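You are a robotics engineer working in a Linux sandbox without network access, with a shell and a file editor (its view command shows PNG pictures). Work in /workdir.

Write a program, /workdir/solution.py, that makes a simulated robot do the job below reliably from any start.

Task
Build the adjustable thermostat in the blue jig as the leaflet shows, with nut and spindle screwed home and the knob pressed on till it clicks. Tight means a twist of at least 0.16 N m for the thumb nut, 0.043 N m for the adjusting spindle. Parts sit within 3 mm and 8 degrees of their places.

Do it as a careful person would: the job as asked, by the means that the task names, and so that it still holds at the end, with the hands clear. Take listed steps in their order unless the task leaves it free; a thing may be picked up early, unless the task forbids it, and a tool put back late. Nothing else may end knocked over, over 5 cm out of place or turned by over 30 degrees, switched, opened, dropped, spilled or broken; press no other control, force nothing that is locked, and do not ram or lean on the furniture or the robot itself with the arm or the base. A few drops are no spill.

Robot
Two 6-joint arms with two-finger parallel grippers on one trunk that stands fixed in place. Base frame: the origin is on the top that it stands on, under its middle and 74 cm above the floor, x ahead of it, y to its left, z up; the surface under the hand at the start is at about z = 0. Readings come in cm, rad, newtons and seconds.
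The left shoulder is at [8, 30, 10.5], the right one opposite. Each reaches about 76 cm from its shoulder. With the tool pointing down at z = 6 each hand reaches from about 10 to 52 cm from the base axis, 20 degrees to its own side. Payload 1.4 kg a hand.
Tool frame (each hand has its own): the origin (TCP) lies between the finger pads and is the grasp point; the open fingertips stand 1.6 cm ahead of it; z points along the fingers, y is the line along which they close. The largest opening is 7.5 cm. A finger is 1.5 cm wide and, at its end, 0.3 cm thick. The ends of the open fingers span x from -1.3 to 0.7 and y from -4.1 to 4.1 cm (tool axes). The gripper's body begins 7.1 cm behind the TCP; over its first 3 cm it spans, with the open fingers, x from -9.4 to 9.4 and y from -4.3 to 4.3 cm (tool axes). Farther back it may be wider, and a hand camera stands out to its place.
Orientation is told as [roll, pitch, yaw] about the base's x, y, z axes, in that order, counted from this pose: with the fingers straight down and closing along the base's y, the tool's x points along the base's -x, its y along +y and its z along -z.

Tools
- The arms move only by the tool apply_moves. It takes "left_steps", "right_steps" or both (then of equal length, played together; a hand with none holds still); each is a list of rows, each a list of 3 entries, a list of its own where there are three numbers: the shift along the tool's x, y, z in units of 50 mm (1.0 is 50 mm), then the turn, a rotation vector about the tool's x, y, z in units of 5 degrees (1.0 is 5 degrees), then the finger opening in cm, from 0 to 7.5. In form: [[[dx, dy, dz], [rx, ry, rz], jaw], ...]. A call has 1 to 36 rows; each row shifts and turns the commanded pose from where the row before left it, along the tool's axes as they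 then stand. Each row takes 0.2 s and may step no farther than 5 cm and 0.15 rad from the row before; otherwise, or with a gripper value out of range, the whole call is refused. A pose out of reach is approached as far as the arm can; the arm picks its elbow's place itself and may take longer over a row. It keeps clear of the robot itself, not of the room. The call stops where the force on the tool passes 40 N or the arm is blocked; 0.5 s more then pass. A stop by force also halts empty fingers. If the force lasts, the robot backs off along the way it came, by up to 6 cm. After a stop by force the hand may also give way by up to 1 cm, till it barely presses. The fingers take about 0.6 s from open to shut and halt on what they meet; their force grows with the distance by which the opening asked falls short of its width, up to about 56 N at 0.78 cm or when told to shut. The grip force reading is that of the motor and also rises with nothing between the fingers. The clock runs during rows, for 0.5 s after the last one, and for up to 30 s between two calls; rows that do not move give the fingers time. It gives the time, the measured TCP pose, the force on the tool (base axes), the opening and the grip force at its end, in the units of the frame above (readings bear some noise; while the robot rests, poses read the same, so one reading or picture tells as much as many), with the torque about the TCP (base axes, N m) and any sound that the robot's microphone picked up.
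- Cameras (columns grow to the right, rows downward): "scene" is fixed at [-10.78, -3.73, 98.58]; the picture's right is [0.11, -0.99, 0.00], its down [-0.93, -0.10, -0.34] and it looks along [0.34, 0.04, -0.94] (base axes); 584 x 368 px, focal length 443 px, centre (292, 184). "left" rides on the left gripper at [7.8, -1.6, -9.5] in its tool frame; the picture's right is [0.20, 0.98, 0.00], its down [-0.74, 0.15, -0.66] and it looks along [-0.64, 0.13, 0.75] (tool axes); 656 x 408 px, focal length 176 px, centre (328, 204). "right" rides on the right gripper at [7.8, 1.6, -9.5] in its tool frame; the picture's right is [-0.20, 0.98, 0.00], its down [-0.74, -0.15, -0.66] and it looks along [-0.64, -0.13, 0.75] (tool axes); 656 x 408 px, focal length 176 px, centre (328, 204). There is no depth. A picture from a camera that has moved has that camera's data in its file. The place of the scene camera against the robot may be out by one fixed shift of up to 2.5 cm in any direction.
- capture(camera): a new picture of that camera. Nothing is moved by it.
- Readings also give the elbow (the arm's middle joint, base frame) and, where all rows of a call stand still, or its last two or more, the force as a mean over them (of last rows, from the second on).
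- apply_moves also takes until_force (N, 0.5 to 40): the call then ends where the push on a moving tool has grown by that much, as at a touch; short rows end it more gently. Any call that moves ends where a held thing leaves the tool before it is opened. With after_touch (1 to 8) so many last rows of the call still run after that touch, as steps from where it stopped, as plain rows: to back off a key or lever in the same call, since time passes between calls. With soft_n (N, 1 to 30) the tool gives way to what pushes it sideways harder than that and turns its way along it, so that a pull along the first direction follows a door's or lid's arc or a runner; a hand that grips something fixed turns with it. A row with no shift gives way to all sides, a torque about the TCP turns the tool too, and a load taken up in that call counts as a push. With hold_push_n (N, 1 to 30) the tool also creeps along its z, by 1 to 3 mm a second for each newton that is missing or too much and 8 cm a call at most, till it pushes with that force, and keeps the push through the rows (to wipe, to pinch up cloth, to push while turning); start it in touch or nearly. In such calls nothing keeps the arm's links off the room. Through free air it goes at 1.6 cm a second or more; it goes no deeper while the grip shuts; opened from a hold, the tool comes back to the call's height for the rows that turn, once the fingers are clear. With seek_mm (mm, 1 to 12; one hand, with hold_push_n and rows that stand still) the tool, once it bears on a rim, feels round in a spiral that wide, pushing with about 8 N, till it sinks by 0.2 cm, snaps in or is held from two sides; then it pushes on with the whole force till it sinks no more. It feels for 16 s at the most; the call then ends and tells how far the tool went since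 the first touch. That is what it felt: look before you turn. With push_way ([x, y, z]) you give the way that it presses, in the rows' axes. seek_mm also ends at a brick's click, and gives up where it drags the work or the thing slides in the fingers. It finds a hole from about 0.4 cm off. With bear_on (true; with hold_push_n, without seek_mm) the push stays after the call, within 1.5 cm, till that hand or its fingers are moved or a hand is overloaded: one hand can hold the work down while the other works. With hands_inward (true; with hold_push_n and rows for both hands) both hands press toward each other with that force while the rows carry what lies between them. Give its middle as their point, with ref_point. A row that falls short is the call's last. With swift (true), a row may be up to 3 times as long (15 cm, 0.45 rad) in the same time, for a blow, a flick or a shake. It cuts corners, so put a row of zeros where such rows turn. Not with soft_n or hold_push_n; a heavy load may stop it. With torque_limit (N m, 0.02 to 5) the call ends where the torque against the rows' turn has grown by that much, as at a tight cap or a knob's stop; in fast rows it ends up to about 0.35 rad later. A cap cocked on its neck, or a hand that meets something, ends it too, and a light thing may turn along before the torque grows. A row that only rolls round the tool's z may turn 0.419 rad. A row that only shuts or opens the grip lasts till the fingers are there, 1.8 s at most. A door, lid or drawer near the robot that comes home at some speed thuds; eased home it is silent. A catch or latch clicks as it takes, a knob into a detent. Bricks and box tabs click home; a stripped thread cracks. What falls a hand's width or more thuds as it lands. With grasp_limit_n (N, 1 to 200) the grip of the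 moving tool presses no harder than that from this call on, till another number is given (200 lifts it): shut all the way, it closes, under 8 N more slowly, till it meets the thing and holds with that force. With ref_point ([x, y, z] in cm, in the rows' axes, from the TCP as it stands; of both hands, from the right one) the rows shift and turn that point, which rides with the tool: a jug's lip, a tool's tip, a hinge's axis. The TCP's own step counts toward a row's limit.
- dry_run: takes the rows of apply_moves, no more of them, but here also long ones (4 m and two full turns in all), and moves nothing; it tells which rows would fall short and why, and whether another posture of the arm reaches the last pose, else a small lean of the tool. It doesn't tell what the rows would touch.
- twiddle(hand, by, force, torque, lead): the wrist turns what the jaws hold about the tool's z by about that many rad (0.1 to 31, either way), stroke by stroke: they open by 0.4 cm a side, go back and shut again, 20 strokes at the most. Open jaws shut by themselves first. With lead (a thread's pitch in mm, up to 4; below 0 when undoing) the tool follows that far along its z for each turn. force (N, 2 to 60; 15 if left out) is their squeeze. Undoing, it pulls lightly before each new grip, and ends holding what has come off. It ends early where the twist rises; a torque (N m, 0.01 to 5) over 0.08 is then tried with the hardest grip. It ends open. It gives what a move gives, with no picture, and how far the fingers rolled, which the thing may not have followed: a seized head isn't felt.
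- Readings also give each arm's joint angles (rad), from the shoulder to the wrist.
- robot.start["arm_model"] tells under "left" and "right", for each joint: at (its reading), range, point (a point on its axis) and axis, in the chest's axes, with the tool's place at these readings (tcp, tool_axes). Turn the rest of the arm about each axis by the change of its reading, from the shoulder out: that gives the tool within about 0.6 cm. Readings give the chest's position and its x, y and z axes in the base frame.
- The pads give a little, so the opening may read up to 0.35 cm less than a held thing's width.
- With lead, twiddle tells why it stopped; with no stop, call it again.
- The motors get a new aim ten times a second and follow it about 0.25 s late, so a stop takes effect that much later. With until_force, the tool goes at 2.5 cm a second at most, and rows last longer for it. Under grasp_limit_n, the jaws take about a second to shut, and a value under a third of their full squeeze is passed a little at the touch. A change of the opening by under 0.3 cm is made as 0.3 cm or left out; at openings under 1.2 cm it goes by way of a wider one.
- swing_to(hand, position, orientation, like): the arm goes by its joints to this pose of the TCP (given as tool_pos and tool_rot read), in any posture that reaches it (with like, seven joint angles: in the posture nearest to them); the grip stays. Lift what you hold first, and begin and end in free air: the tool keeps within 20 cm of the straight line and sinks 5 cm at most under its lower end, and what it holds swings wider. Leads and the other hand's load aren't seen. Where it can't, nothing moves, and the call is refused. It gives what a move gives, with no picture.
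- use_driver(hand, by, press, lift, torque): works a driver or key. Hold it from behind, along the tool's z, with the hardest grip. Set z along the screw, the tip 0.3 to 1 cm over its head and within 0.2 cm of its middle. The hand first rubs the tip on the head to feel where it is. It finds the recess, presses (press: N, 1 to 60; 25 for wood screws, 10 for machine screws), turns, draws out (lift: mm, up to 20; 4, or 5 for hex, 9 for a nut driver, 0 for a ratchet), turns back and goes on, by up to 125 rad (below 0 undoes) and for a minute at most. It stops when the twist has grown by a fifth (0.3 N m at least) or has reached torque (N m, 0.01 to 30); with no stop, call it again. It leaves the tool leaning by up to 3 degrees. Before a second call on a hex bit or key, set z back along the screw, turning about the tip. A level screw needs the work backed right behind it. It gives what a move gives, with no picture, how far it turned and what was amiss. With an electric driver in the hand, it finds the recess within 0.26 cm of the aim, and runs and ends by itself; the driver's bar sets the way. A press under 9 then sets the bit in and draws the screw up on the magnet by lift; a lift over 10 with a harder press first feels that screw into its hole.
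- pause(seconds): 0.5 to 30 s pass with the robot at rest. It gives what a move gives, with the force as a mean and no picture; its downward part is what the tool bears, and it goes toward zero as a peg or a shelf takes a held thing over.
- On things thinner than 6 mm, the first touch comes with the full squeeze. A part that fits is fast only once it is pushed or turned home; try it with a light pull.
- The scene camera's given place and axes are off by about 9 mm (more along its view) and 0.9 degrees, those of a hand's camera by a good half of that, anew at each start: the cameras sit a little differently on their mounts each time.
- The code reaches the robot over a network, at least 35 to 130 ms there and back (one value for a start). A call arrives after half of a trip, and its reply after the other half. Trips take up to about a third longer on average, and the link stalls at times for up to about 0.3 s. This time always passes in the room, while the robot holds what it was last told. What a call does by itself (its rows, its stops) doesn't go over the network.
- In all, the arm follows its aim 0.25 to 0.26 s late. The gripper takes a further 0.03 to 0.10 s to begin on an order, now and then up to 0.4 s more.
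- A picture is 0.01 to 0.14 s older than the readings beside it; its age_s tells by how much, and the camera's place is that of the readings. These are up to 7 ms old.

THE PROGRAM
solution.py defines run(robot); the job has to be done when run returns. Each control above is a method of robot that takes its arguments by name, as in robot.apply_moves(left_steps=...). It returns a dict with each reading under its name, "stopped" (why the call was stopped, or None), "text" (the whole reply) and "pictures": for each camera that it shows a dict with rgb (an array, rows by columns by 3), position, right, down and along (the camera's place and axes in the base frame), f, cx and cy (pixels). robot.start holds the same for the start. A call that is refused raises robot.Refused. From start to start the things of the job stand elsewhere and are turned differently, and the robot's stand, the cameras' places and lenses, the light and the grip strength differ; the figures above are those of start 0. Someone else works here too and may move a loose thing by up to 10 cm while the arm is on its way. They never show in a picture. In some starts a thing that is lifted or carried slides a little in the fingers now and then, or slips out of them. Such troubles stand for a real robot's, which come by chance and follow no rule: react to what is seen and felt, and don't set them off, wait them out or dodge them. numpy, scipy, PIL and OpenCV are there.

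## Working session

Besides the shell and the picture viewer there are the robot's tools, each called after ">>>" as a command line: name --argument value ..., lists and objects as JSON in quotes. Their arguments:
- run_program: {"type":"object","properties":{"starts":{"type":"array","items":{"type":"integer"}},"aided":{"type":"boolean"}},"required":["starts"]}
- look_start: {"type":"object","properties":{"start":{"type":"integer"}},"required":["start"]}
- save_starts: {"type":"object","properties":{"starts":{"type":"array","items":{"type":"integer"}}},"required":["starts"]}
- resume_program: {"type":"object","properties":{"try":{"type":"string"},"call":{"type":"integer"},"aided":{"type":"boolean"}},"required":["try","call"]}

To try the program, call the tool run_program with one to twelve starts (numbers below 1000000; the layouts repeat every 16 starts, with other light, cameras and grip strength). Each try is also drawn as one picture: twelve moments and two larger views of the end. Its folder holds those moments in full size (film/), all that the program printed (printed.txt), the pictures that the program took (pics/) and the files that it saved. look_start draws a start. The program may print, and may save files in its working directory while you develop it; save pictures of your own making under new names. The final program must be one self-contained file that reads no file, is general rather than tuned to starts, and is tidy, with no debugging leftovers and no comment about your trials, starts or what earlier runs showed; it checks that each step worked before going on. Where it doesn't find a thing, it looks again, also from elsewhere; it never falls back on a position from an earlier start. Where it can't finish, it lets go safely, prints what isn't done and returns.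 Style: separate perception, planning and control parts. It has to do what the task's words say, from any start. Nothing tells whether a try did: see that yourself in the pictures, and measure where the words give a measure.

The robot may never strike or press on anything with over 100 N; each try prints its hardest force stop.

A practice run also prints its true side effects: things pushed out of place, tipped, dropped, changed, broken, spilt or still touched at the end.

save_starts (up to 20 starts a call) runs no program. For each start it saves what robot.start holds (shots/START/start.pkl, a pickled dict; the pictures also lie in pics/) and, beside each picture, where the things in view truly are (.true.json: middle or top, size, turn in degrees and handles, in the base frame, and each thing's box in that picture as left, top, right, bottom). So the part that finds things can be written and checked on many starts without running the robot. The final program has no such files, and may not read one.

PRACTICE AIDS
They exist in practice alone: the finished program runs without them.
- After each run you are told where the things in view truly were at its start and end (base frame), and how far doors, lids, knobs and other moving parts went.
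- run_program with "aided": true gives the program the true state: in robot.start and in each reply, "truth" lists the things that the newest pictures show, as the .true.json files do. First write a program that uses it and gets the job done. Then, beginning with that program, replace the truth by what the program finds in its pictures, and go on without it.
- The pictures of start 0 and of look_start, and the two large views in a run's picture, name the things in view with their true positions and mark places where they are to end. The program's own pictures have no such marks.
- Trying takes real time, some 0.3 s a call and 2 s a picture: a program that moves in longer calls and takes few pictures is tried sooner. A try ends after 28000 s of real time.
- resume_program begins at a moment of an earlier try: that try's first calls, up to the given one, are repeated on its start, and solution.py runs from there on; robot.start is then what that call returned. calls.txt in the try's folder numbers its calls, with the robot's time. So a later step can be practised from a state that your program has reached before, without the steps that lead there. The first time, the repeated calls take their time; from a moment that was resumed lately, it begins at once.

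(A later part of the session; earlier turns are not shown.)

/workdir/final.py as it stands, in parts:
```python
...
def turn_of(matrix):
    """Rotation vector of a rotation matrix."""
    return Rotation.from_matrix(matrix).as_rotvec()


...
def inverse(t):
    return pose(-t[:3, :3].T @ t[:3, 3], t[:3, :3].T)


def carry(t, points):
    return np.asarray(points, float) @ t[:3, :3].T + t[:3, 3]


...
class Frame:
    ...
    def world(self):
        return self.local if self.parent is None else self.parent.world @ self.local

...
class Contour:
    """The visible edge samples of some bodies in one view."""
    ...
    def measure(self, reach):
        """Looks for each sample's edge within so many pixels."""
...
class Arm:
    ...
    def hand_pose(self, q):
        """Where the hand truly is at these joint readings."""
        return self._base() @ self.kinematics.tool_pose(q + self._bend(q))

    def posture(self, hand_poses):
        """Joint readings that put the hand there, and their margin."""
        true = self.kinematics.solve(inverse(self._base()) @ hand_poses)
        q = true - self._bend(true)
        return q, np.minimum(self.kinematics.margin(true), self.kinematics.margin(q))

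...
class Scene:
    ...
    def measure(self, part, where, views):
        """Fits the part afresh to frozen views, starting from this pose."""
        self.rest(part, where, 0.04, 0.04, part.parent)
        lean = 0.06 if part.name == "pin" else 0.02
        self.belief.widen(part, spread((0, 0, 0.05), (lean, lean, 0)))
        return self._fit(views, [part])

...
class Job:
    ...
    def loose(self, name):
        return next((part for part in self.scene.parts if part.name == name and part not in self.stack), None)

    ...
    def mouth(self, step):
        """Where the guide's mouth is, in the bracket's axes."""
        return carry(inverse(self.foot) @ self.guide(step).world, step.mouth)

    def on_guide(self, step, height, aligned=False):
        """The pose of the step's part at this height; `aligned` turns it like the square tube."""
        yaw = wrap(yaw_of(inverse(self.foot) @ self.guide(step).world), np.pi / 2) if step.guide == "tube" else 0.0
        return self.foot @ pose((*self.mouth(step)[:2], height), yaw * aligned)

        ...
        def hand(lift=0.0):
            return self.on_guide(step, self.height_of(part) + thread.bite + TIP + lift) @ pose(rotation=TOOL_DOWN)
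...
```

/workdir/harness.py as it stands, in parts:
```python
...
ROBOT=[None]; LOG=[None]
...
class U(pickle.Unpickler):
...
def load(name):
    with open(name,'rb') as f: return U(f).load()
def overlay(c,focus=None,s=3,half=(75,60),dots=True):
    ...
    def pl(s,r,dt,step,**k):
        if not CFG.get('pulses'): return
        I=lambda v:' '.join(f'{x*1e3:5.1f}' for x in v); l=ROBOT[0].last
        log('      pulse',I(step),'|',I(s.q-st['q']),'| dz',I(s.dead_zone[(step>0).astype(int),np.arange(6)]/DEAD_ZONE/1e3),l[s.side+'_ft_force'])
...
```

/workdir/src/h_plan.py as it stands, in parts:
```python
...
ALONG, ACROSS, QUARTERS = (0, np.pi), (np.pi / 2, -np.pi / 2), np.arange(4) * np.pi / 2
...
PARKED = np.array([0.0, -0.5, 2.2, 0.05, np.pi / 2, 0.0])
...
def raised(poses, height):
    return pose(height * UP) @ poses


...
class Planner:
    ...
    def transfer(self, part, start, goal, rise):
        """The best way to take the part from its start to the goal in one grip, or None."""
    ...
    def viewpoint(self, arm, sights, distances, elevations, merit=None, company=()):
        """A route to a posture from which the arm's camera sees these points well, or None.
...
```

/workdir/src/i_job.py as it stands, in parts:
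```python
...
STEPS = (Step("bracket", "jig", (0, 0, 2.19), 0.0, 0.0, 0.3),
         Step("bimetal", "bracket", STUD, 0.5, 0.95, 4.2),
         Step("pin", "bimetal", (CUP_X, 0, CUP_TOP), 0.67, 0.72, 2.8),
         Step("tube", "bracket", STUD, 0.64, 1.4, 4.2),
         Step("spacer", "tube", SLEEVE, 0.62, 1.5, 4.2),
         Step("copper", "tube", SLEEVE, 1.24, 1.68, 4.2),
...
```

```bash
cd /workdir && cat src/d_find.py; ls runs/029_start7/ runs/029_start7/pics | tail -22
```

```text
from c_fit import *
# =============================================================================
# Perception: finding things on the table
# =============================================================================

CELL = 0.5
CELLS = np.stack(np.meshgrid(np.arange(-6, 70, CELL), np.arange(-76, 76, CELL), indexing="ij"), -1)
SQUARE_ON = -np.pi / 2       # the yaw of something that faces the robot
FAR_EDGE = 54.0              # nothing farther ahead can be picked up


def at_level(places, level):
    return np.concatenate([places, np.broadcast_to(level, places.shape[:-1])[..., None]], -1)


def box_sum(layer, size):
    """For each cell, the sum over a box of this size around it."""
    cells = tuple(int(s / CELL) // 2 * 2 + 1 for s in size)
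    return cv2.boxFilter(layer.astype(np.float32), -1, cells, normalize=False, borderType=cv2.BORDER_CONSTANT)


def distances_to(mask):
    return cv2.distanceTransform((~mask).astype(np.uint8), cv2.DIST_L2, 5) * CELL


def grown(mask, by):
    return distances_to(mask) <= by


def around(point, radius):
    return np.linalg.norm(CELLS - point[:2], axis=-1) < radius


def at_cells(layer, points):
    """What the layer holds in the cells that these points lie over."""
    cells = np.clip(np.rint((points[..., :2] - CELLS[0, 0]) / CELL).astype(int), 0, np.array(layer.shape) - 1)
    return layer[cells[..., 0], cells[..., 1]]


def footprint(things):
    """The cells that the things stand on."""
    points, mask = at_level(CELLS, 0.1).reshape(-1, 3), np.zeros(CELLS.shape[:2], bool)
    for thing in things:
        mask |= thing.shape.distance(carry(inverse(thing.world), points), 0.1).reshape(mask.shape) < 0.1
    return mask


class Still(View):
    """A frozen view, made ready for searching; `scenery` is what is known to stand on the table."""
    COARSE = 4

    def __init__(self, view, scenery=()):
        self.__dict__.update(view.__dict__, tints=tint_maps(view.rgb, True))
        pixels = np.stack(np.meshgrid(*(np.arange(0, size, self.COARSE) + 1.5 for size in self.size)), -1)
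        rays, kernel = self.rays(pixels.reshape(-1, 2)), np.ones((3, 3), np.uint8)
        robot, known = (np.minimum(first_hits(solids, self.camera.place, rays)[0], 1e3).reshape(pixels.shape[:2])
                        for solids in (self.solids, scenery))
        self.ranges = np.where(cv2.erode(robot, kernel) < 1e3, -1.0, cv2.dilate(known, kernel))
        backed = cv2.resize(np.uint8(self.ranges < 1e3), self.size, interpolation=cv2.INTER_NEAREST)
        self.tints[..., LIGHT] += self.tints[..., DARK] // 4 * 3 * backed      # on a fixture, any grey stands out
        self.tints[..., BLACK] = cv2.dilate(self.tints[..., BLACK], kernel)
        self.blot_out(())

    def blot_out(self, parts):
        """Hides the parts that have been told, so that they are not mistaken for others."""
        mask = np.zeros(self.size[::-1], np.uint8)
        for part in parts:
            pixels, depth = self.project(carry(part.world, part.shape.edges[::3, :3]))
            if depth.min() > 1:
                cv2.fillConvexPoly(mask, cv2.convexHull(np.int32(np.rint(pixels))), 1)
        self.untold = cv2.dilate(mask, np.ones((3, 3), np.uint8)) == 0

    def sample(self, points, facing=UP):
        """The row and column of points on a surface, and the pixels per cm that each is seen with (0: hidden)."""
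        pixels, depth = self.project(points)
        framed = self.holds(pixels) & (depth > 1)
        x, y = np.moveaxis(np.rint(pixels * framed[..., None]).astype(int), -1, 0)
        towards = self.camera.place - points
        distance, height = np.linalg.norm(towards, axis=-1), np.maximum((towards * facing).sum(-1), 0)
        seen = framed & (distance < self.ranges[y // self.COARSE, x // self.COARSE] + 0.5) & (height > 0.4 * distance)
        return (y, x), seen * np.minimum(self.focal * np.sqrt(height / np.maximum(depth, 1) ** 3), 1.3 * self.focal / distance)


def tints_at(stills, points, tints=slice(None), facing=UP):
    """The tints that the stills show at these points, the sharpest counting most, and where they show any."""
    total, weights = 0, 0
    for still in stills:
        pixel, sharpness = still.sample(points, facing)
        weight = np.minimum(sharpness, 10.0) ** 3
        shown = still.tints[(*pixel, tints)]
        total, weights = total + (shown.T * (weight * still.untold[pixel]).T).T, weights + weight
    return (total.T / np.maximum(255 * weights.T, 1e-6)).T, weights > 0


def covered(stills, level):
    """How sure it is that something other than the table lies in each cell: every still that sees it says so."""
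    bare, seen = np.zeros(CELLS.shape[:2]), np.zeros(CELLS.shape[:2], bool)
    for still in stills:
        pixel, sharpness = still.sample(at_level(CELLS, level))
        dark, black, pale = np.moveaxis(still.tints[pixel][..., DARK:] / 255, -1, 0)
        bare = np.maximum(bare, (sharpness > 2) * (dark + black) * (1 - pale))
        seen |= sharpness > 2
    return seen * (1 - bare), seen


def find_fixtures(stills):
    """Rough poses of the jig, the board and the rack: patches of their colour with bare table around."""
    tints, seen = tints_at(stills, at_level(CELLS, 1.2))
    found = {}
    for name, paint in (("jig", "blue"), ("board", "green"), ("rack", "green")):
        size = np.ptp(SHAPES[name].box, axis=0)[:2]
        colour, table = tints[..., TINT_OF[paint]], tints[..., DARK] + tints[..., BLACK]
        inside = box_sum(colour, size) / (box_sum(seen, size) + 0.15 * size.prod() / CELL ** 2)
        border = box_sum(table, size + 5) - box_sum(table, size)
        score = inside * border / (box_sum(seen, size + 5) - box_sum(seen, size) + 20 / CELL ** 2)
        best = np.unravel_index(score.argmax(), score.shape)
        if score[best] > 0.2:
            found[name] = pose((*CELLS[best], 0), SQUARE_ON)
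            tints[(np.abs(CELLS - CELLS[best]) < size[::-1] / 2 + 2).all(-1), TINT_OF[paint]] = 0
    return found


def find_leaflets(stills):
    """The standing leaflets: long straight borders, facing the robot, between the table and a pale sheet."""
    pale, count = np.zeros((2, *CELLS.shape[:2]))
    for still in stills:
        pixel, sharpness = still.sample(at_level(CELLS, 0.0))
        pale, count = pale + (sharpness > 2) * still.tints[(*pixel, PALE)] / 255, count + (sharpness > 2)
    pale, seen = pale / np.maximum(count, 1), count > 0
    width, leaflets = SHAPES["leaflet"].box[1, 0] * 2, []
    along, across = np.arange(-90, 90, CELL), np.arange(20, 80, CELL)

    def turned(layer, yaw):
        """The layer in the axes of a leaflet with this yaw: rows lead away from the robot."""
        places = carry(pose(rotation=yaw), at_level(np.stack(np.meshgrid(along, across), -1), 0.0))
        return cv2.remap(layer.astype(np.float32), np.float32((places[..., :2] - CELLS[0, 0])[..., ::-1] / CELL), None,
                         cv2.INTER_LINEAR)
    while len(leaflets) < 3:
        best = (0.15,)
        for yaw in SQUARE_ON + np.radians(np.arange(-70, 71, 1.5)):
            sheet, table, known = (box_sum(turned(layer, yaw), (0, 2.5)) / 5 for layer in (pale, seen - pale, seen))
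            border = np.roll(sheet, -3, 0) * np.roll(table, 3, 0)
            score = box_sum(1.3 * border - 0.3 * np.roll(known, -3, 0), (width - 1, 0)) * CELL / width
            row, column = np.unravel_index(score.argmax(), score.shape)
            best = max(best, (score[row, column], yaw, along[column], across[row]))
        if len(best) == 1:
            break
        leaflets.append(Frame(pose(rotation=best[1]) @ pose((*best[2:], 0)), None, SHAPES["leaflet"], "leaflet"))
        pale, seen = (layer * ~grown(footprint(leaflets), 3.0) for layer in (pale, seen))
    return leaflets


def find_strangers(stills, things):
    """The cells in which something stands that is none of the known things."""
    tints = tints_at(stills, at_level(CELLS, 0.6))[0]
    filled = (tints[..., :LIGHT].sum(-1) > 0.4) | ((covered(stills, 0.4)[0] > 0.5) & (tints[..., LIGHT] > 0.4))
    filled &= ~grown(footprint(things), 1.3) & (CELLS[..., 0] < FAR_EDGE)
    return filled & (box_sum(filled, (2.0, 2.0)) * CELL ** 2 > 1.2)


# =============================================================================
# Perception: telling the parts
# =============================================================================

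Guess = collections.namedtuple("Guess", "score where")
BY_SIZE = ("bracket", "bridge", "bimetal", "copper", "brass", "spindle", "spacer", "ring", "nut", "knob", "washer", "tube", "pin")
CLARITY = {"knob": 0.75, "nut": 0.88}      # the share of their edges that show at best
POSSIBLE, LIKELY, SURE = 0.6, 0.97, 1.12      # scores of guesses
LEVELS = {"jig": (2.19,), "board": (BOARD_TOP, PEG_SEAT), "rack": (RACK_FLOOR, RAIL_TOP)}


def attitudes_of(name):
    return ["lying"] if name == "spindle" else ["upright"]


class Stencil:
    """Points on a part at rest over the origin and around it, the way they face, and the part's tints."""
    INNER = 24

    def __init__(self, name, attitude):
        shape, step, random = SHAPES[name], 0.05, np.random.default_rng(0)
        rest = pose(rotation=ATTITUDES[attitude])
        corners = carry(rest, np.vstack([shape.edges[:, :3], np.zeros(3)]))
        low, high = corners.min(0), corners.max(0)
        places = np.stack(np.meshgrid(*(np.arange(low[k] - 1, high[k] + 1, step) for k in (0, 1))), -1)
        eye = np.array([0, 0, 500.0])
        rays = unit(at_level(places, 0.0).reshape(-1, 3) - eye)
        distance, _, piece = first_hits([Frame(rest, None, shape)], eye, rays)
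        solid = np.isfinite(distance).reshape(places.shape[:2])
        depth, gap = (cv2.distanceTransform(np.uint8(mask), cv2.DIST_L2, 5).ravel() * step for mask in (solid, ~solid))
        inner = np.r_[depth.argmax(), random.choice(np.flatnonzero(depth > min(0.1, 0.6 * depth.max())), self.INNER - 1)]
        outer = random.choice(np.flatnonzero((gap > 0.35) & (gap < 0.6)), 20)
        tops = eye + rays[inner] * distance[inner, None]
        origin = np.r_[tops[0, :2], low[2]]
        self.rest, self.probes = pose(-origin) @ rest, 1
        self.points = np.vstack([tops, at_level(places.reshape(-1, 2)[outer], np.median(tops[:, 2]))]) - origin
        self.facing = np.tile(UP, (len(self.points), 1))
        self.tints = np.array([TINT_OF.get(shape.pieces[k].paint, BLACK) for k in piece[np.r_[inner, 20 * [inner[0]]]]])
        if name == "knob" and attitude != "lying":
            self._use_wall(shape.box[1, 0])

    def _use_wall(self, radius):
        """For a round part whose ends shine like the table."""
        count, inner = np.arange(len(self.points)), np.arange(len(self.points)) < self.INNER
        outward = np.c_[np.cos(2.4 * count), np.sin(2.4 * count), 0 * count]
        self.points = np.where(inner[:, None], radius * outward + np.outer(0.5 + count % 3 / 4, UP), (radius + 0.6) * outward)
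        self.facing, self.probes = np.where(inner[:, None], outward, unit(outward + UP)), 5

    def contrast(self, stills, poses, stride=1):
        """How much more the part's tints show in it than around it, with the stencil at each of these poses."""
        points, facing = carry_all(poses, self.points[::stride]), self.facing[::stride] @ np.swapaxes(poses[:, :3, :3], 1, 2)
        shown, seen = tints_at(stills, points, self.tints[::stride], facing)
        inner, outer = (((shown * seen)[:, some].sum(1) + guess) / (seen[:, some].sum(1) + 1)
                        for some, guess in ((slice(self.INNER // stride), 0.2), (slice(self.INNER // stride, None), 0.2)))
        return inner - outer


stencil = functools.cache(Stencil)


def resting_places(area, fixtures, fine):
    """Points of the area on the table and on the fixtures' ledges."""
    shifts = CELL * np.array([(0, 0), (0.5, 0), (0, 0.5), (0.5, 0.5)][:4 if fine else 1])
    layers = [(area & ~footprint(fixtures), 0.0)]
    for fixture in fixtures:
        for level in LEVELS[fixture.name]:
            ledge = footprint([fixture])
            if level == PEG_SEAT:
                pegs = carry(fixture.world, at_level(np.array(BOARD_PEGS), 0.0))[:, :2]
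                ledge &= np.linalg.norm(CELLS[:, :, None] - pegs, axis=-1).min(-1) < 1.4
            layers.append((area & ledge, level))
    return np.vstack([at_level(CELLS[mask] + shift, level) for mask, level in layers for shift in shifts])


def likely_poses(stills, name, attitude, places, count=20):
    """The poses at which the part's tints show in it and not around it, best first."""
    pattern = stencil(name, attitude)
    probes = slice(pattern.probes)
    shown = tints_at(stills, places[:, None] + pattern.points[probes], pattern.tints[probes], pattern.facing[probes])[0].max(1)
    places = places[np.argsort(-shown)[:min((shown > 0.08).sum(), 2000 * pattern.probes)]]
    period = 2 * np.pi if attitude == "lying" else np.pi / 12 if name in ROUND else np.pi / 2 if name == "tube" else 2 * np.pi
    yaws = np.arange(0, period - 0.01, np.pi / 12)
    place, yaw = np.indices((len(places), len(yaws))).reshape(2, -1)
    poses = np.array([pose(rotation=angle) for angle in yaws])[yaw]
    poses[:, :3, 3], yaws = places[place], yaws[yaw]
    for stride, keep in ((4, 1500), (1, 500)):
        contrast = pattern.contrast(stills, poses, stride)
        best = np.argsort(-contrast)[:min(keep, (contrast > 0.08).sum())]
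        poses, yaws = poses[best], yaws[best]
    found = []
    while len(poses) and len(found) < count:
        found.append(poses[0] @ pattern.rest)
        apart = np.abs(poses[:, :3, 3] - poses[0, :3, 3]) > [0.8, 0.8, 0.1]
        distinct = apart.any(1) | (np.abs(wrap(yaws - yaws[0], period)) > 0.6)
        poses, yaws = poses[distinct], yaws[distinct]
    return found


def appraise(stills, name, attitude, where, others):
    """Fits a part near this pose to the stills that show it best; edges and tints make up the score."""
    belief, pattern = Belief(), stencil(name, attitude)
    on_rails = abs(carry(where, carry(inverse(pattern.rest), np.zeros(3)))[2] - RAIL_TOP) < 0.01
    part = belief.reset(Frame(where, None, SHAPES[name], name), spread(0.0, 0.0))
    belief.widen(part, spread((0.33, 0.33, 0.02 + 0.1 * on_rails), (0.005 + 0.08 * on_rails,) * 2 + (0.12,)), np.eye(3))
    laid, inner = where @ inverse(pattern.rest), slice(pattern.INNER)
    sharpness = np.array([np.minimum(still.sample(carry(laid, pattern.points[inner]), pattern.facing[inner])[1], 12).mean()
                          for still in stills])
    views = [copy.copy(stills[k]) for k in np.argsort(-sharpness)[:4] if sharpness[k] > 0.55 * sharpness.max()]
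    if not views:
        return Guess(0.0, where)
    for view in views:
        view.camera = belief.reset(Frame(view.camera.world), spread(0.05, 0.003))
    fit = Fit(belief, [(view, [part]) for view in views], others)
    edges = min(fit.match(part) / CLARITY.get(name, 1.0), 1.0) * fit.seen(part) / (fit.seen(part) + 4)
    return Guess(edges + 0.5 * min(pattern.contrast(stills, (part.world @ inverse(pattern.rest))[None])[0], 0.85), part.world)


def is_alike(name, first, second):
    """Whether the part looks the same at both poses."""
    twist = twist_between(first, second)
    turned = tilt_of(inverse(first) @ second) if name in (*ROUND, "tube") else np.linalg.norm(twist[3:])
    return np.linalg.norm(twist[:3]) < 0.6 and turned < 0.4


def guess_part(stills, name, attitudes, places, others):
    """The distinct poses that a part may have, best first."""
    guesses = []
    for attitude in attitudes:
        for rank, where in enumerate(likely_poses(stills, name, attitude, places)):
            if rank > 5 and max(guess.score for guess in guesses) > SURE:
                break
            guesses.append(appraise(stills, name, attitude, where, others))
    guesses.sort(key=lambda guess: -guess.score)
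    return [guess for k, guess in enumerate(guesses) if not any(is_alike(name, guess.where, g.where) for g in guesses[:k])]
972_left.json
972_left.png
976_right.json
976_right.png
977_left.json
977_left.png
979_right.json
979_right.png
980_left.json
980_left.png
983_right.json
983_right.png
984_left.json
984_left.png
988_right.json
988_right.png
989_left.json
989_left.png
993_right.json
993_right.png
994_left.json
994_left.png
```

```bash
cd /workdir && grep -H "left the tool\|thud" runs/0*/log.txt | grep -v RECOVER | cut -c1-170; echo; grep -H "RECOVER" runs/02[2-9]*/log.txt | grep -i "left the\|not where\|missed\|fingers as" | cut -c1-250; echo; for f in runs/029*/log.txt; do grep -H RELOCATE $f | grep -v "start9" | cut -c10-150; done | head -50
```

```text
runs/019_start5/log.txt:[1843 2284s] STOP apply_moves stopped in row 3 (right hand): the held thing left the tool; the commanded pose is now the measured one
runs/019_start5/log.txt:f_arm.Setback: the right arm was stopped: stopped in row 3 (right hand): the held thing left the tool; the commanded pose is now the measured one
runs/026_start12/log.txt:[1671 1377s] TEXT apply_moves stopped in row 6 (left hand): the held thing left the tool; the commanded pose is now the measured one ["left joint
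runs/029_start7/log.txt:[1611 1307s] TEXT apply_moves stopped in row 10 (left hand): the held thing left the tool; the commanded pose is now the measured one ["left joint

runs/022_start0/log.txt:[343 411s] RECOVER the fingers missed the pin T[41.2, 1.9, 0.2] -38/90 z[0.0, 0.4]
runs/022_start0/log.txt:[511 677s] RECOVER the pin is not where it was T[41.2, 1.9, 0.2] -38/90 z[0.0, 0.4]
runs/022_start1/log.txt:[1184 2171s] RECOVER the spindle is not where it was T[29.4, -27.5, 0.9] -67/90 z[-0.2, 2.0]
runs/022_start14/log.txt:[860 1082s] RECOVER the spacer is not where it was T[26.7, -20.4, 1.9] -163/0 z[1.6, 2.2]
runs/022_start15/log.txt:[149 204s] RECOVER the bracket is not where it was T[5.6, -10.5, 2.1] -152/0 z[0.0, 4.2]
runs/026_start12/log.txt:[637 640s] RECOVER the spacer is not where it was T[28.2, -14.4, 1.9] -59/0 z[1.6, 2.2]
runs/026_start12/log.txt:[1672 1377s] RECOVER the left arm was stopped: stopped in row 6 (left hand): the held thing left the tool; the commanded pose is now the measured one T[29.5, 21.1, 0.6] -82/168 z[-0.5, 1.7]
runs/026_start3/log.txt:[890 905s] RECOVER the spacer is not where it was T[24.1, -13.8, 1.9] -78/0 z[1.6, 2.2]
runs/026_start5/log.txt:[1319 1175s] RECOVER the washer is not where it was T[36.8, -20.0, 1.7] -127/0 z[1.6, 1.8]
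runs/026_start7/log.txt:[328 427s] RECOVER the bracket is not where it was T[15.0, 13.7, 2.1] 6/0 z[0.0, 4.2]
runs/029_start12/log.txt:[252 234s] RECOVER the bracket is not where it was T[4.8, 12.6, 2.1] -29/0 z[0.0, 4.2]
runs/029_start2/log.txt:[1546 1359s] RECOVER the washer is not where it was T[23.9, -14.5, 1.7] -126/0 z[1.6, 1.8]
runs/029_start5/log.txt:[1814 2075s] RECOVER the spindle is not where it was T[45.6, 8.5, 0.9] -58/90 z[-0.3, 2.1]
runs/029_start7/log.txt:[1612 1308s] RECOVER the left arm was stopped: stopped in row 10 (left hand): the held thing left the tool; the commanded pose is now the measured one T[27.2, 6.6, 1.0] -124/155 z[-0.5, 2.5]

start12/log.txt:[941 623s] RELOCATE copper 1 0.63 -> 0.75/231 [-0.0 0.9 -0.2|2 30 -0] HELD[-2 2 0|2/1]
start12/log.txt:[1649 1162s] RELOCATE nut 2 0.24 -> 0.85/142 [-0.4 -1.3 0.1|34 -72 -41] HELD[-1 2 -0|1/2]
start2/log.txt:[456 375s] RELOCATE bimetal 2 0.78 -> 0.84/278 [-0.0 0.0 0.1|-25 17 -1] HELD[-8 0 1|0/2]
start2/log.txt:[1107 831s] RELOCATE brass 1 0.59 -> 0.83/254 [1.7 0.3 -3.7|-77 -49 -29] HELD[-8 1 2|1/6]
start2/log.txt:[1505 1331s] RELOCATE bridge 1 0.78 -> 0.84/318 [1.1 0.3 -2.0|-21 -18 -8] HELD[-8 0 1|0/2]
start3/log.txt:[248 291s] RELOCATE bracket 2 0.64 -> 0.78/655 [-0.1 0.2 -0.8|88 8 7] HELD[-2 -1 -0|5/5]
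start3/log.txt:[1125 832s] RELOCATE brass 1 0.76 -> 0.84/257 [0.7 0.6 -1.2|-18 -10 -19] HELD[-3 -0 -0|1/1]
start7/log.txt:[895 699s] RELOCATE spacer 1 0.35 -> 0.74/128 [-1.5 -2.3 2.5|-65 45 -28] HELD[-9 -1 -3|0/4]
start7/log.txt:[1152 878s] RELOCATE spacer 1 0.36 -> 0.82/127 [-2.1 -2.8 3.6|-74 43 52] HELD[-7 0 -4|0/5]
start7/log.txt:[1170 901s] RELOCATE spacer 2 0.58 -> 0.74/167 [2.3 0.9 -3.3|70 -13 15] HELD[-8 -1 -0|4/4]
start7/log.txt:[1311 990s] RELOCATE brass 1 0.64 -> 0.74/266 [0.7 1.0 -1.5|-25 6 -27] HELD[-8 0 1|2/2]
start7/log.txt:[1421 1063s] RELOCATE spacer 1 0.35 -> 0.74/134 [-1.4 -2.6 4.2|22 54 21] HELD[-7 1 -4|0/3]
start7/log.txt:[1457 1116s] RELOCATE spacer 2 0.44 -> 0.66/208 [0.9 0.1 -2.0|-59 -44 -21] HELD[-9 2 -1|2/3]
start7/log.txt:[1467 1128s] RELOCATE spacer 2 0.46 -> 0.70/204 [1.1 0.9 -2.0|21 11 -41] HELD[-8 0 0|2/1]
start7/log.txt:[1474 1134s] RELOCATE spacer 2 0.58 -> 0.68/211 [0.3 -0.6 0.8|3 -34 -37] HELD[-8 -0 -1|2/2]
```

```bash
cd /workdir && cp -r src old/src_1700 && cat ed.py && cat > t40.py <<'E'
from harness import *
import h_plan
class R:
    Refused=Exception; start={}; calls=0
    def dry_run(s,**k): return {'text':''}
ROBOT[0]=None
import harness
fake=R(); harness.ROBOT[0]=fake
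for f in sys.argv[1:]:
  for n in range(0,12):
    try: job=load(f'runs/{f}/ck_{n}.pkl')[0]
    except Exception as e: continue
    step=STEPS[n]; part=job.loose(step.name); pl=job.planner
    for a in job.rig.arms:
        a.q=PARKED.copy(); a.hand.local=a.hand_pose(a.q)
    goal, rise = job.on_guide(step, step.release), max(step.clear, STUD_TOP) + 1.0 - step.release
    way=pl.transfer(part,part.world,goal,rise)
    if not way: print(f,step.name,'no way'); continue
    arm=way.arm; spin=inverse(goal)@way.goal; part.parent,part.local,arm.load=arm.hand,inverse(way.hold),part
    hand_at=lambda h: job.on_guide(step,h)@spin@way.hold
    arm.q=arm.posture(raised(hand_at(step.clear),2.5))[0]; arm.hand.local=arm.hand_pose(arm.q); entry=job.mouth(step)[2]
    rim = carry(job.on_guide(step, entry), [(0.5 * np.cos(a), 0.5 * np.sin(a), z) for a in QUARTERS for z in (-0.3, 0.3)])
    other=job.rig.other(arm); out=[]
    for dist,el,am in (((10,22),(0.15,0.9),2.5),((10,22),(0.15,0.9),1.0),((10,22),(0.15,0.9),0),((20,32),(0.1,0.9),2.5),((20,32),(0.1,0.9),1.0)):
        h_plan.ARM_MARGIN=am
        r=pl.viewpoint(other,rim,dist,el,company=[hand_at(entry+.2),hand_at(step.release)])
        out.append('   None   ' if r is None else '%4.1f/%4.1f '%(lambda d:(np.linalg.norm(d),d[2]))((other.hand_pose(r[-1])@other.camera.local)[:3,3]-rim.mean(0)))
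    h_plan.ARM_MARGIN=2.5
    print(f[4:],f'{step.name:8}',arm.side[0],arm.hand.world[:2,0].round(1),*out,flush=True)
E
./py t40.py 029_start2 029_start9 029_start14 2>&1 | tail -40
```

```text
def sub(path,a,b):
    s=open(path).read(); assert s.count(a)==1,(path,a,s.count(a)); open(path,'w').write(s.replace(a,b))
def between(path,a,b,new):
    s=open(path).read(); i=s.index(a); j=s.index(b,i) if b else len(s); open(path,'w').write(s[:i]+new+s[j:])
A,B,C,D,E_,F,G,H,I=('src/'+n+'.py' for n in 'a_geometry b_models c_fit d_find e_kinematics f_arm g_scene h_plan i_job'.split())
start2 bracket  l [0. 1.]    None       None       None    27.2/11.5  24.0/ 9.4 
start2 bimetal  l [0. 1.]    None    18.4/ 6.3  17.4/ 4.7  27.9/ 6.3  30.3/ 6.3 
start2 pin      l [-0.5 -0.9] 19.4/12.6  21.8/16.6  19.3/10.3  31.9/16.2  27.5/21.3 
start2 tube     l [-0.  1.] 19.8/ 8.9  16.1/ 6.9  18.1/ 3.1  25.5/ 7.0  27.8/ 4.1 
start2 spacer   l [-1.   0.3] 22.0/11.3  18.3/ 9.7  19.5/13.0  22.7/12.6  23.7/ 6.5 
start2 copper   l [-0.  1.]    None    19.1/ 8.0  17.5/ 7.7  27.3/ 8.1  27.2/ 9.1 
start2 spacer   l [-0.  1.]    None    17.7/ 6.6  19.3/ 9.8  25.9/10.4  21.5/ 9.8 
start2 brass    l [-0.  1.] 21.2/ 7.5  20.7/ 7.6  18.2/ 4.4  28.0/ 8.5  22.2/ 8.5 
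start2 spacer   r [1. 0.] 21.2/ 8.9  15.7/ 7.2  20.5/ 4.2  25.3/ 5.9  24.7/15.6 
start2 bridge   l [0. 1.] 20.8/ 8.1  21.4/ 9.7  20.7/ 8.9  30.3/ 4.2  22.3/16.4 
start2 washer   l [-0.5  0.9]    None    18.4/ 5.6  21.1/10.6  29.2/12.8  22.0/ 5.9 
start2 nut      r [-0.5 -0.9] 21.1/ 9.2  16.8/ 7.2  16.7/ 3.2  22.6/ 8.8  20.0/10.1 
start9 bracket  l [0. 1.]    None       None       None    28.8/ 8.3  27.9/12.2 
start9 bimetal  l [-0. -1.] 21.2/13.4  21.6/ 6.1  15.2/ 5.7  21.4/13.3  23.3/ 6.5 
start9 pin      l [-0.  -0.9] 17.3/ 7.9  13.0/ 5.2  14.5/ 8.9  23.7/17.6  23.8/18.6 
start14 bracket  r [ 1. -0.] 21.0/10.9  21.2/12.3  14.7/ 6.8  22.2/10.5  22.0/ 9.3 
start14 bimetal  l [0.  0.9] 16.3/10.8  20.2/11.5  17.9/11.3  25.1/15.5  21.3/11.3 
start14 pin      r [-0.5 -0.9] 21.9/11.8  21.1/11.1  21.8/ 9.4  22.1/ 7.9  25.2/11.5 
start14 tube     l [0. 1.] 21.9/13.4  16.4/ 6.5  17.9/ 8.3  22.9/13.9  20.9/ 6.4 
start14 spacer   r [-0.7  0.7] 19.7/10.0  21.1/10.9  21.2/12.2  20.9/ 9.1  20.5/10.3 
start14 copper   l [0. 1.] 21.2/13.8  21.9/14.3  21.2/11.8  30.5/10.7  20.1/ 8.6 
start14 spacer   r [-0.7  0.7] 21.5/12.1  17.5/ 9.6  15.0/ 6.4  21.3/13.1  24.7/13.7 
start14 brass    l [0. 1.] 21.0/13.5  20.4/ 8.5  18.1/ 6.8  28.1/ 8.8  20.5/ 7.3 
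start14 spacer   r [-1.  0.] 20.6/11.2  20.9/10.6  17.7/ 9.0  20.5/ 7.4  24.4/13.6 
start14 bridge   l [0. 1.] 21.6/13.1     None    21.0/ 9.7  25.6/ 8.3  21.2/11.3 
start14 washer   r [-0.7  0.7] 18.4/11.7  18.4/14.0  15.0/10.0  21.3/16.3  20.3/12.6 
start14 nut      r [-0.7  0.7] 16.4/ 4.7  13.1/ 3.3  15.7/ 4.5  20.2/ 2.1  24.8/ 5.2 
```

```bash
cd /workdir && grep -B7 -A8 -m1 "RELOCATE spacer" runs/029_start7/log.txt | grep -v "settle\|route" | cut -c1-200;  grep -B9 -A3 "RELOCATE brass" runs/029_start2/log.txt | grep -v "settle\|route" | cut -c1-200; grep -B9 -A3 "RELOCATE nut" runs/029_start12/log.txt | grep -v "settle\|route" | cut -c1-200; grep -B9 -A3 "RELOCATE bracket" runs/029_start3/log.txt | grep -v "settle\|route" | cut -c1-200
```

```text
[875 688s]   look114 space=0.85/140 jig=0.99/78 r[0.1 0.5 0.1|-0 1 -2] part [-0.0 -0.0 0.0|-0 -0 -0] sig [0.4 0.2 0.1|4 3 0]
[884 693s]   look115 space=0.83/141 jig=1.00/76 r[-0.2 0.6 0.1|1 2 -1] part [-0.0 -0.0 0.0|0 0 0] sig [0.4 0.1 0.1|4 3 0]
[893 697s]   look116 space=0.84/141 jig=0.99/77 r[-0.3 0.5 -0.0|1 1 2] part [-0.0 -0.0 0.0|0 0 0] sig [0.4 0.1 0.1|4 3 0]
[894 698s] shut 2.02 15.10
[895 699s] RELOCATE spacer 1 0.35 -> 0.74/128 [-1.5 -2.3 2.5|-65 45 -28] HELD[-9 -1 -3|0/4]
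[895 699s]   look117 space=0.74/128 jig=0.99/79 HELD[-9 -1 -3|0/4] r[-0.2 0.4 -0.0|-2 -1 -1] part [-1.7 -2.4 2.6|-67 38 -28] sig [0.3 0.3 0.3|15 15 15]
[899 702s] PICKED spacer right 2.02 T[29.4, -22.1, 4.8] -94/1 z[4.5, 5.1]
[904 706s] viewpoint left 0.5s [23.19  3.03  4.98] [-4.1  13.46 13.03]
[908 711s]   look118 space=0.73/259 jig=0.92/658 HELD[-7 -2 -1|5/2] l[-1.0 0.1 -0.3|-1 1 1] r[-3.1 1.7 0.1|2 -7 -1] part [0.3 -0.1 -0.3|12 -16 -0] sig [0.2 0.1 0.2|12 8 15]
[1098 823s]   look145 brass=0.91/282 jig=0.94/16 l[-0.1 -0.1 0.1|-0 1 2] part [-0.0 0.0 0.0|0 0 0] sig [0.1 0.3 0.0|5 1 2]
[1099 824s] shut 1.75 16.40
[1100 824s]   look146 brass=0.84/237 jig=0.95/22 HELD[-7 -1 -2|0/1] l[-0.1 -0.1 -0.0|1 -0 -2] part [-0.0 -0.3 0.3|5 7 3] sig [0.3 0.1 0.5|25 10 3]
[1104 827s] PICKED brass left 1.73 T[30.4, 25.8, 4.6] -93/2 z[4.3, 4.9]
[1106 830s] viewpoint right 0.1s [23.2   7.8   4.81] None
[1106 830s] viewpoint right 0.1s [23.2   7.8   4.81] None
[1107 831s] RELOCATE brass 1 0.59 -> 0.83/254 [1.7 0.3 -3.7|-77 -49 -29] HELD[-8 1 2|1/6]
[1107 831s]   look147 brass=0.83/254 jig=0.95/281 HELD[-8 1 2|1/6] l[-0.9 -0.7 0.5|1 -3 -1] part [1.8 0.4 -4.0|-75 -53 -29] sig [0.3 0.3 0.3|15 15 15]
[1111 834s]   look148 brass=0.84/255 jig=0.96/261 HELD[-8 2 3|4/0] l[-0.2 -0.3 0.4|-1 1 -0] part [0.0 0.0 -0.0|1 -0 -2] sig [0.2 0.1 0.3|14 8 3]
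[1627 1115s] viewpoint right 0.5s [22.61  7.78  6.33] [-16.42 -12.84   6.8 ]
[1631 1122s]   look196 nut=0.72/144 jig=0.98/588 HELD[-2 2 -0|0/1] l[-0.4 -0.1 -0.0|-2 2 0] r[-0.5 -0.1 -0.1|1 -1 2] part [-0.1 -0.1 0.2|-11 6 0] sig [0.2 0.2 0.2|15 15 15]
[1634 1126s]   look197 nut=0.74/141 jig=0.94/591 HELD[-2 2 -0|0/1] l[-0.2 -0.2 -0.3|-1 0 1] r[-0.2 -0.1 0.0|2 -1 1] part [-0.0 0.0 -0.0|-4 2 -0] sig [0.1 0.2 0.2|13 13 15]
[1636 1128s]   look198 nut=0.76/140 jig=0.94/593 HELD[-2 2 -0|0/2] l[0.0 -0.0 -0.0|-0 -0 0] r[0.0 0.0 -0.0|0 -0 -0] part [-0.0 0.0 0.0|-8 5 0] sig [0.2 0.2 0.2|14 14 16]
[1643 1133s]   look199 nut=0.74/139 jig=0.96/548 HELD[-1 2 -0|1/3] l[-0.5 -0.1 0.2|1 1 1] r[0.1 0.0 -0.0|-1 -0 -0] part [-0.1 0.0 -0.0|-0 1 0] sig [0.1 0.2 0.2|12 12 16]
[1649 1162s] RELOCATE nut 2 0.24 -> 0.85/142 [-0.4 -1.3 0.1|34 -72 -41] HELD[-1 2 -0|1/2]
[1649 1162s]   look200 nut=0.85/142 jig=0.96/558 HELD[-1 2 -0|1/2] l[-0.3 0.4 -0.1|-0 0 -2] r[0.3 -0.2 0.1|-0 1 -0] part [-0.5 -1.4 0.1|34 -72 -41] sig [0.3 0.3 0.3|15 15 15]
[1655 1222s]   look201 nut=0.84/138 jig=0.95/554 HELD[-1 3 -0|1/1] l[0.2 -0.2 -0.2|-1 0 1] r[0.0 -0.0 0.0|-0 -0 -0] part [-0.0 0.0 -0.1|2 8 0] sig [0.2 0.2 0.2|13 14 18]
[233 276s] PICKED bracket right 0.44 T[41.4, -24.5, 4.7] -58/0 z[2.6, 6.8]
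[238 280s] viewpoint left 0.4s [22.66  6.56  2.46] [-0.08 18.5   9.34]
[242 286s]   look29 brack=0.63/650 jig=1.00/432 HELD[-3 -0 -1|5/1] l[-0.8 0.4 -0.5|1 -2 -1] r[0.1 -0.1 -0.2|6 1 -5] part [0.0 -0.0 0.0|-6 2 2] sig [0.1 0.2 0.2|5 3 3]
[246 289s]   look30 brack=0.65/644 jig=0.99/444 HELD[-3 -1 -1|5/0] l[-0.2 0.1 0.0|0 0 2] r[0.1 0.1 -0.1|0 1 -2] part [-0.0 0.0 -0.0|-1 0 1] sig [0.1 0.2 0.1|4 2 3]
[248 291s] RELOCATE bracket 2 0.64 -> 0.78/655 [-0.1 0.2 -0.8|88 8 7] HELD[-2 -1 -0|5/5]
[248 291s]   look31 brack=0.78/655 jig=0.98/442 HELD[-2 -1 -0|5/5] l[-0.0 0.0 -0.0|0 -0 0] r[-0.0 0.0 0.0|0 0 0] part [-0.1 0.3 -0.8|85 9 8] sig [0.3 0.3 0.3|15 15 15]
[256 297s]   look32 brack=0.74/648 jig=1.00/493 HELD[-2 0 -1|2/2] l[-0.0 0.0 0.0|-0 -0 0] r[0.1 0.0 0.1|2 -0 -1] part [-0.1 0.0 -0.0|7 3 2] sig [0.1 0.1 0.1|6 3 3]
```

```bash
cd /workdir && ./py - <<'E'
import cv2,numpy as np
ims=[cv2.imread(f'runs/029_start7/dbg/{n:04d}.jpg') for n in (116,117,118)]+[cv2.imread(f'runs/029_start2/dbg/{n:04d}.jpg') for n in (146,147)]
a=np.hstack(ims[:2]+ims[3:4]); b=np.hstack([ims[2],ims[4]])
cv2.imwrite('v/m.png',np.vstack([a,b]))
E
```

```text
(no output)
```

View /workdir/v/m.png

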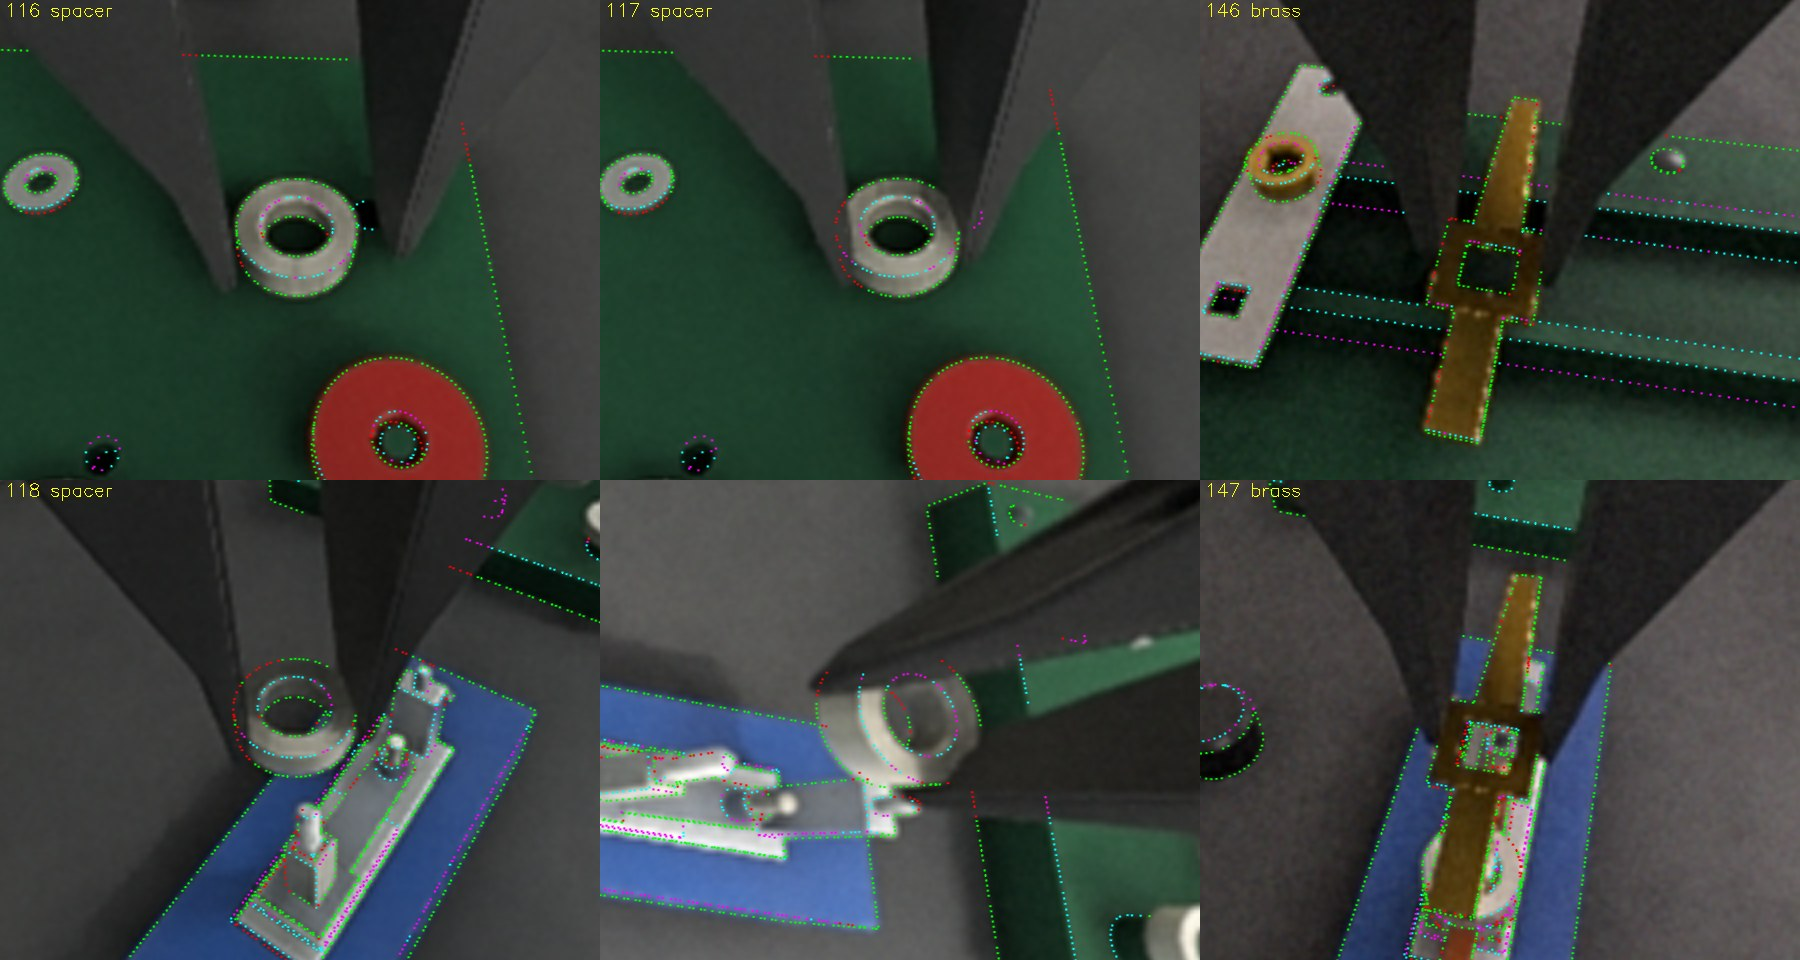

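```bash
cd /workdir && grep -h fingers runs/029_start7/log.txt | head -6; cat > t41.py <<'E'
from harness import *
import harness
harness.ROBOT[0]=None
ims=[]
for f in sys.argv[1:]:
    s,views,part=load(f)
    arm=next(a for a in s.rig.arms if a.load is part)
    v=views[0]
    c=Contour(v,arm.fingers,arm.body); c.measure(3.0)
    print(f,part.name,arm.side,arm.gap,arm.camera.local[:3,3],np.degrees(turn_of(arm.camera.local[:3,:3])),[np.median(c.offsets[(c.body==k)&c.usable&(c.contrast>9)]).round(2) for k in (0,1)],part.local[:3,3])
    ims.append(overlay([c],part.middle,4))
ims+=[0*ims[0]]*(-len(ims)%3)
cv2.imwrite('v/m.png',np.vstack([np.hstack(ims[k:k+3]) for k in range(0,len(ims),3)]))
E
ls runs/029_start7/dbg/*load.pkl | tr '\n' ' '; ./py t41.py $(ls runs/029_start7/dbg/*load.pkl | sed -n '3p;5p;6p;7p;9p;10p')
```

```text
[5 4s] fingers left 7.50 0.92 [ 7.54 -1.12 -9.39] [0.7 0.3 0.2 2.5 4.7 2.1]
[7 5s] fingers left 4.00 0.93 [ 7.53 -1.13 -9.39] [0.3 0.2 0.2 2.  2.2 1.3]
[9 6s] fingers left 1.30 0.94 [ 7.53 -1.11 -9.39] [0.2 0.2 0.2 1.8 1.4 1. ]
[14 10s] fingers right 7.50 0.25 [ 7.68  1.72 -9.12] [0.9 0.6 0.7 5.  6.4 4.1]
[16 10s] fingers right 4.00 0.34 [ 7.6   1.92 -9.  ] [0.5 0.5 0.5 4.3 4.3 2.9]
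[18 11s] fingers right 1.30 0.19 [ 7.55  1.97 -8.96] [0.4 0.5 0.5 4.1 3.5 2.6]
runs/029_start7/dbg/0044load.pkl runs/029_start7/dbg/0058load.pkl runs/029_start7/dbg/0073load.pkl runs/029_start7/dbg/0082load.pkl runs/029_start7/dbg/0089load.pkl runs/029_start7/dbg/0104load.pkl runs/029_start7/dbg/0120load.pkl runs/029_start7/dbg/0137load.pkl runs/029_start7/dbg/0153load.pkl runs/029_start7/dbg/0174load.pkl runs/029_start7/dbg/0181load.pkl runs/029_start7/dbg/0194load.pkl runs/029_start7/dbg/0206load.pkl runs/029_start7/dbg/0073load.pkl pin right 0.29 [ 7.54  1.95 -9.  ] [-28.96 -36.5   97.6 ] [np.float64(-0.9), np.float64(-1.52)] [0.45 0.01 2.3 ]
runs/029_start7/dbg/0089load.pkl pin right 0.29 [ 7.53  1.95 -9.  ] [-28.94 -36.45  97.61] [np.float64(-1.18), np.float64(-0.88)] [ 0.51 -0.05  2.3 ]
runs/029_start7/dbg/0104load.pkl tube left 0.81 [ 7.55 -1.11 -9.36] [-34.22 -27.58  74.89] [np.float64(0.11), np.float64(-0.05)] [0.28 0.   2.73]
runs/029_start7/dbg/0120load.pkl spacer right 2.0 [ 7.53  1.97 -9.04] [-28.9  -36.43  97.63] [np.float64(0.18), np.float64(-1.03)] [ 0.31 -0.2   1.89]
runs/029_start7/dbg/0153load.pkl spacer right 2.07 [ 7.54  1.98 -9.08] [-28.88 -36.43  97.66] [np.float64(-0.1), np.float64(-2.69)] [ 0.18 -0.19  2.  ]
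runs/029_start7/dbg/0174load.pkl brass left 1.76 [ 7.55 -1.11 -9.35] [-34.25 -27.6   74.93] [np.float64(0.24), np.float64(-0.08)] [ 0.8  -0.04  1.34]
```

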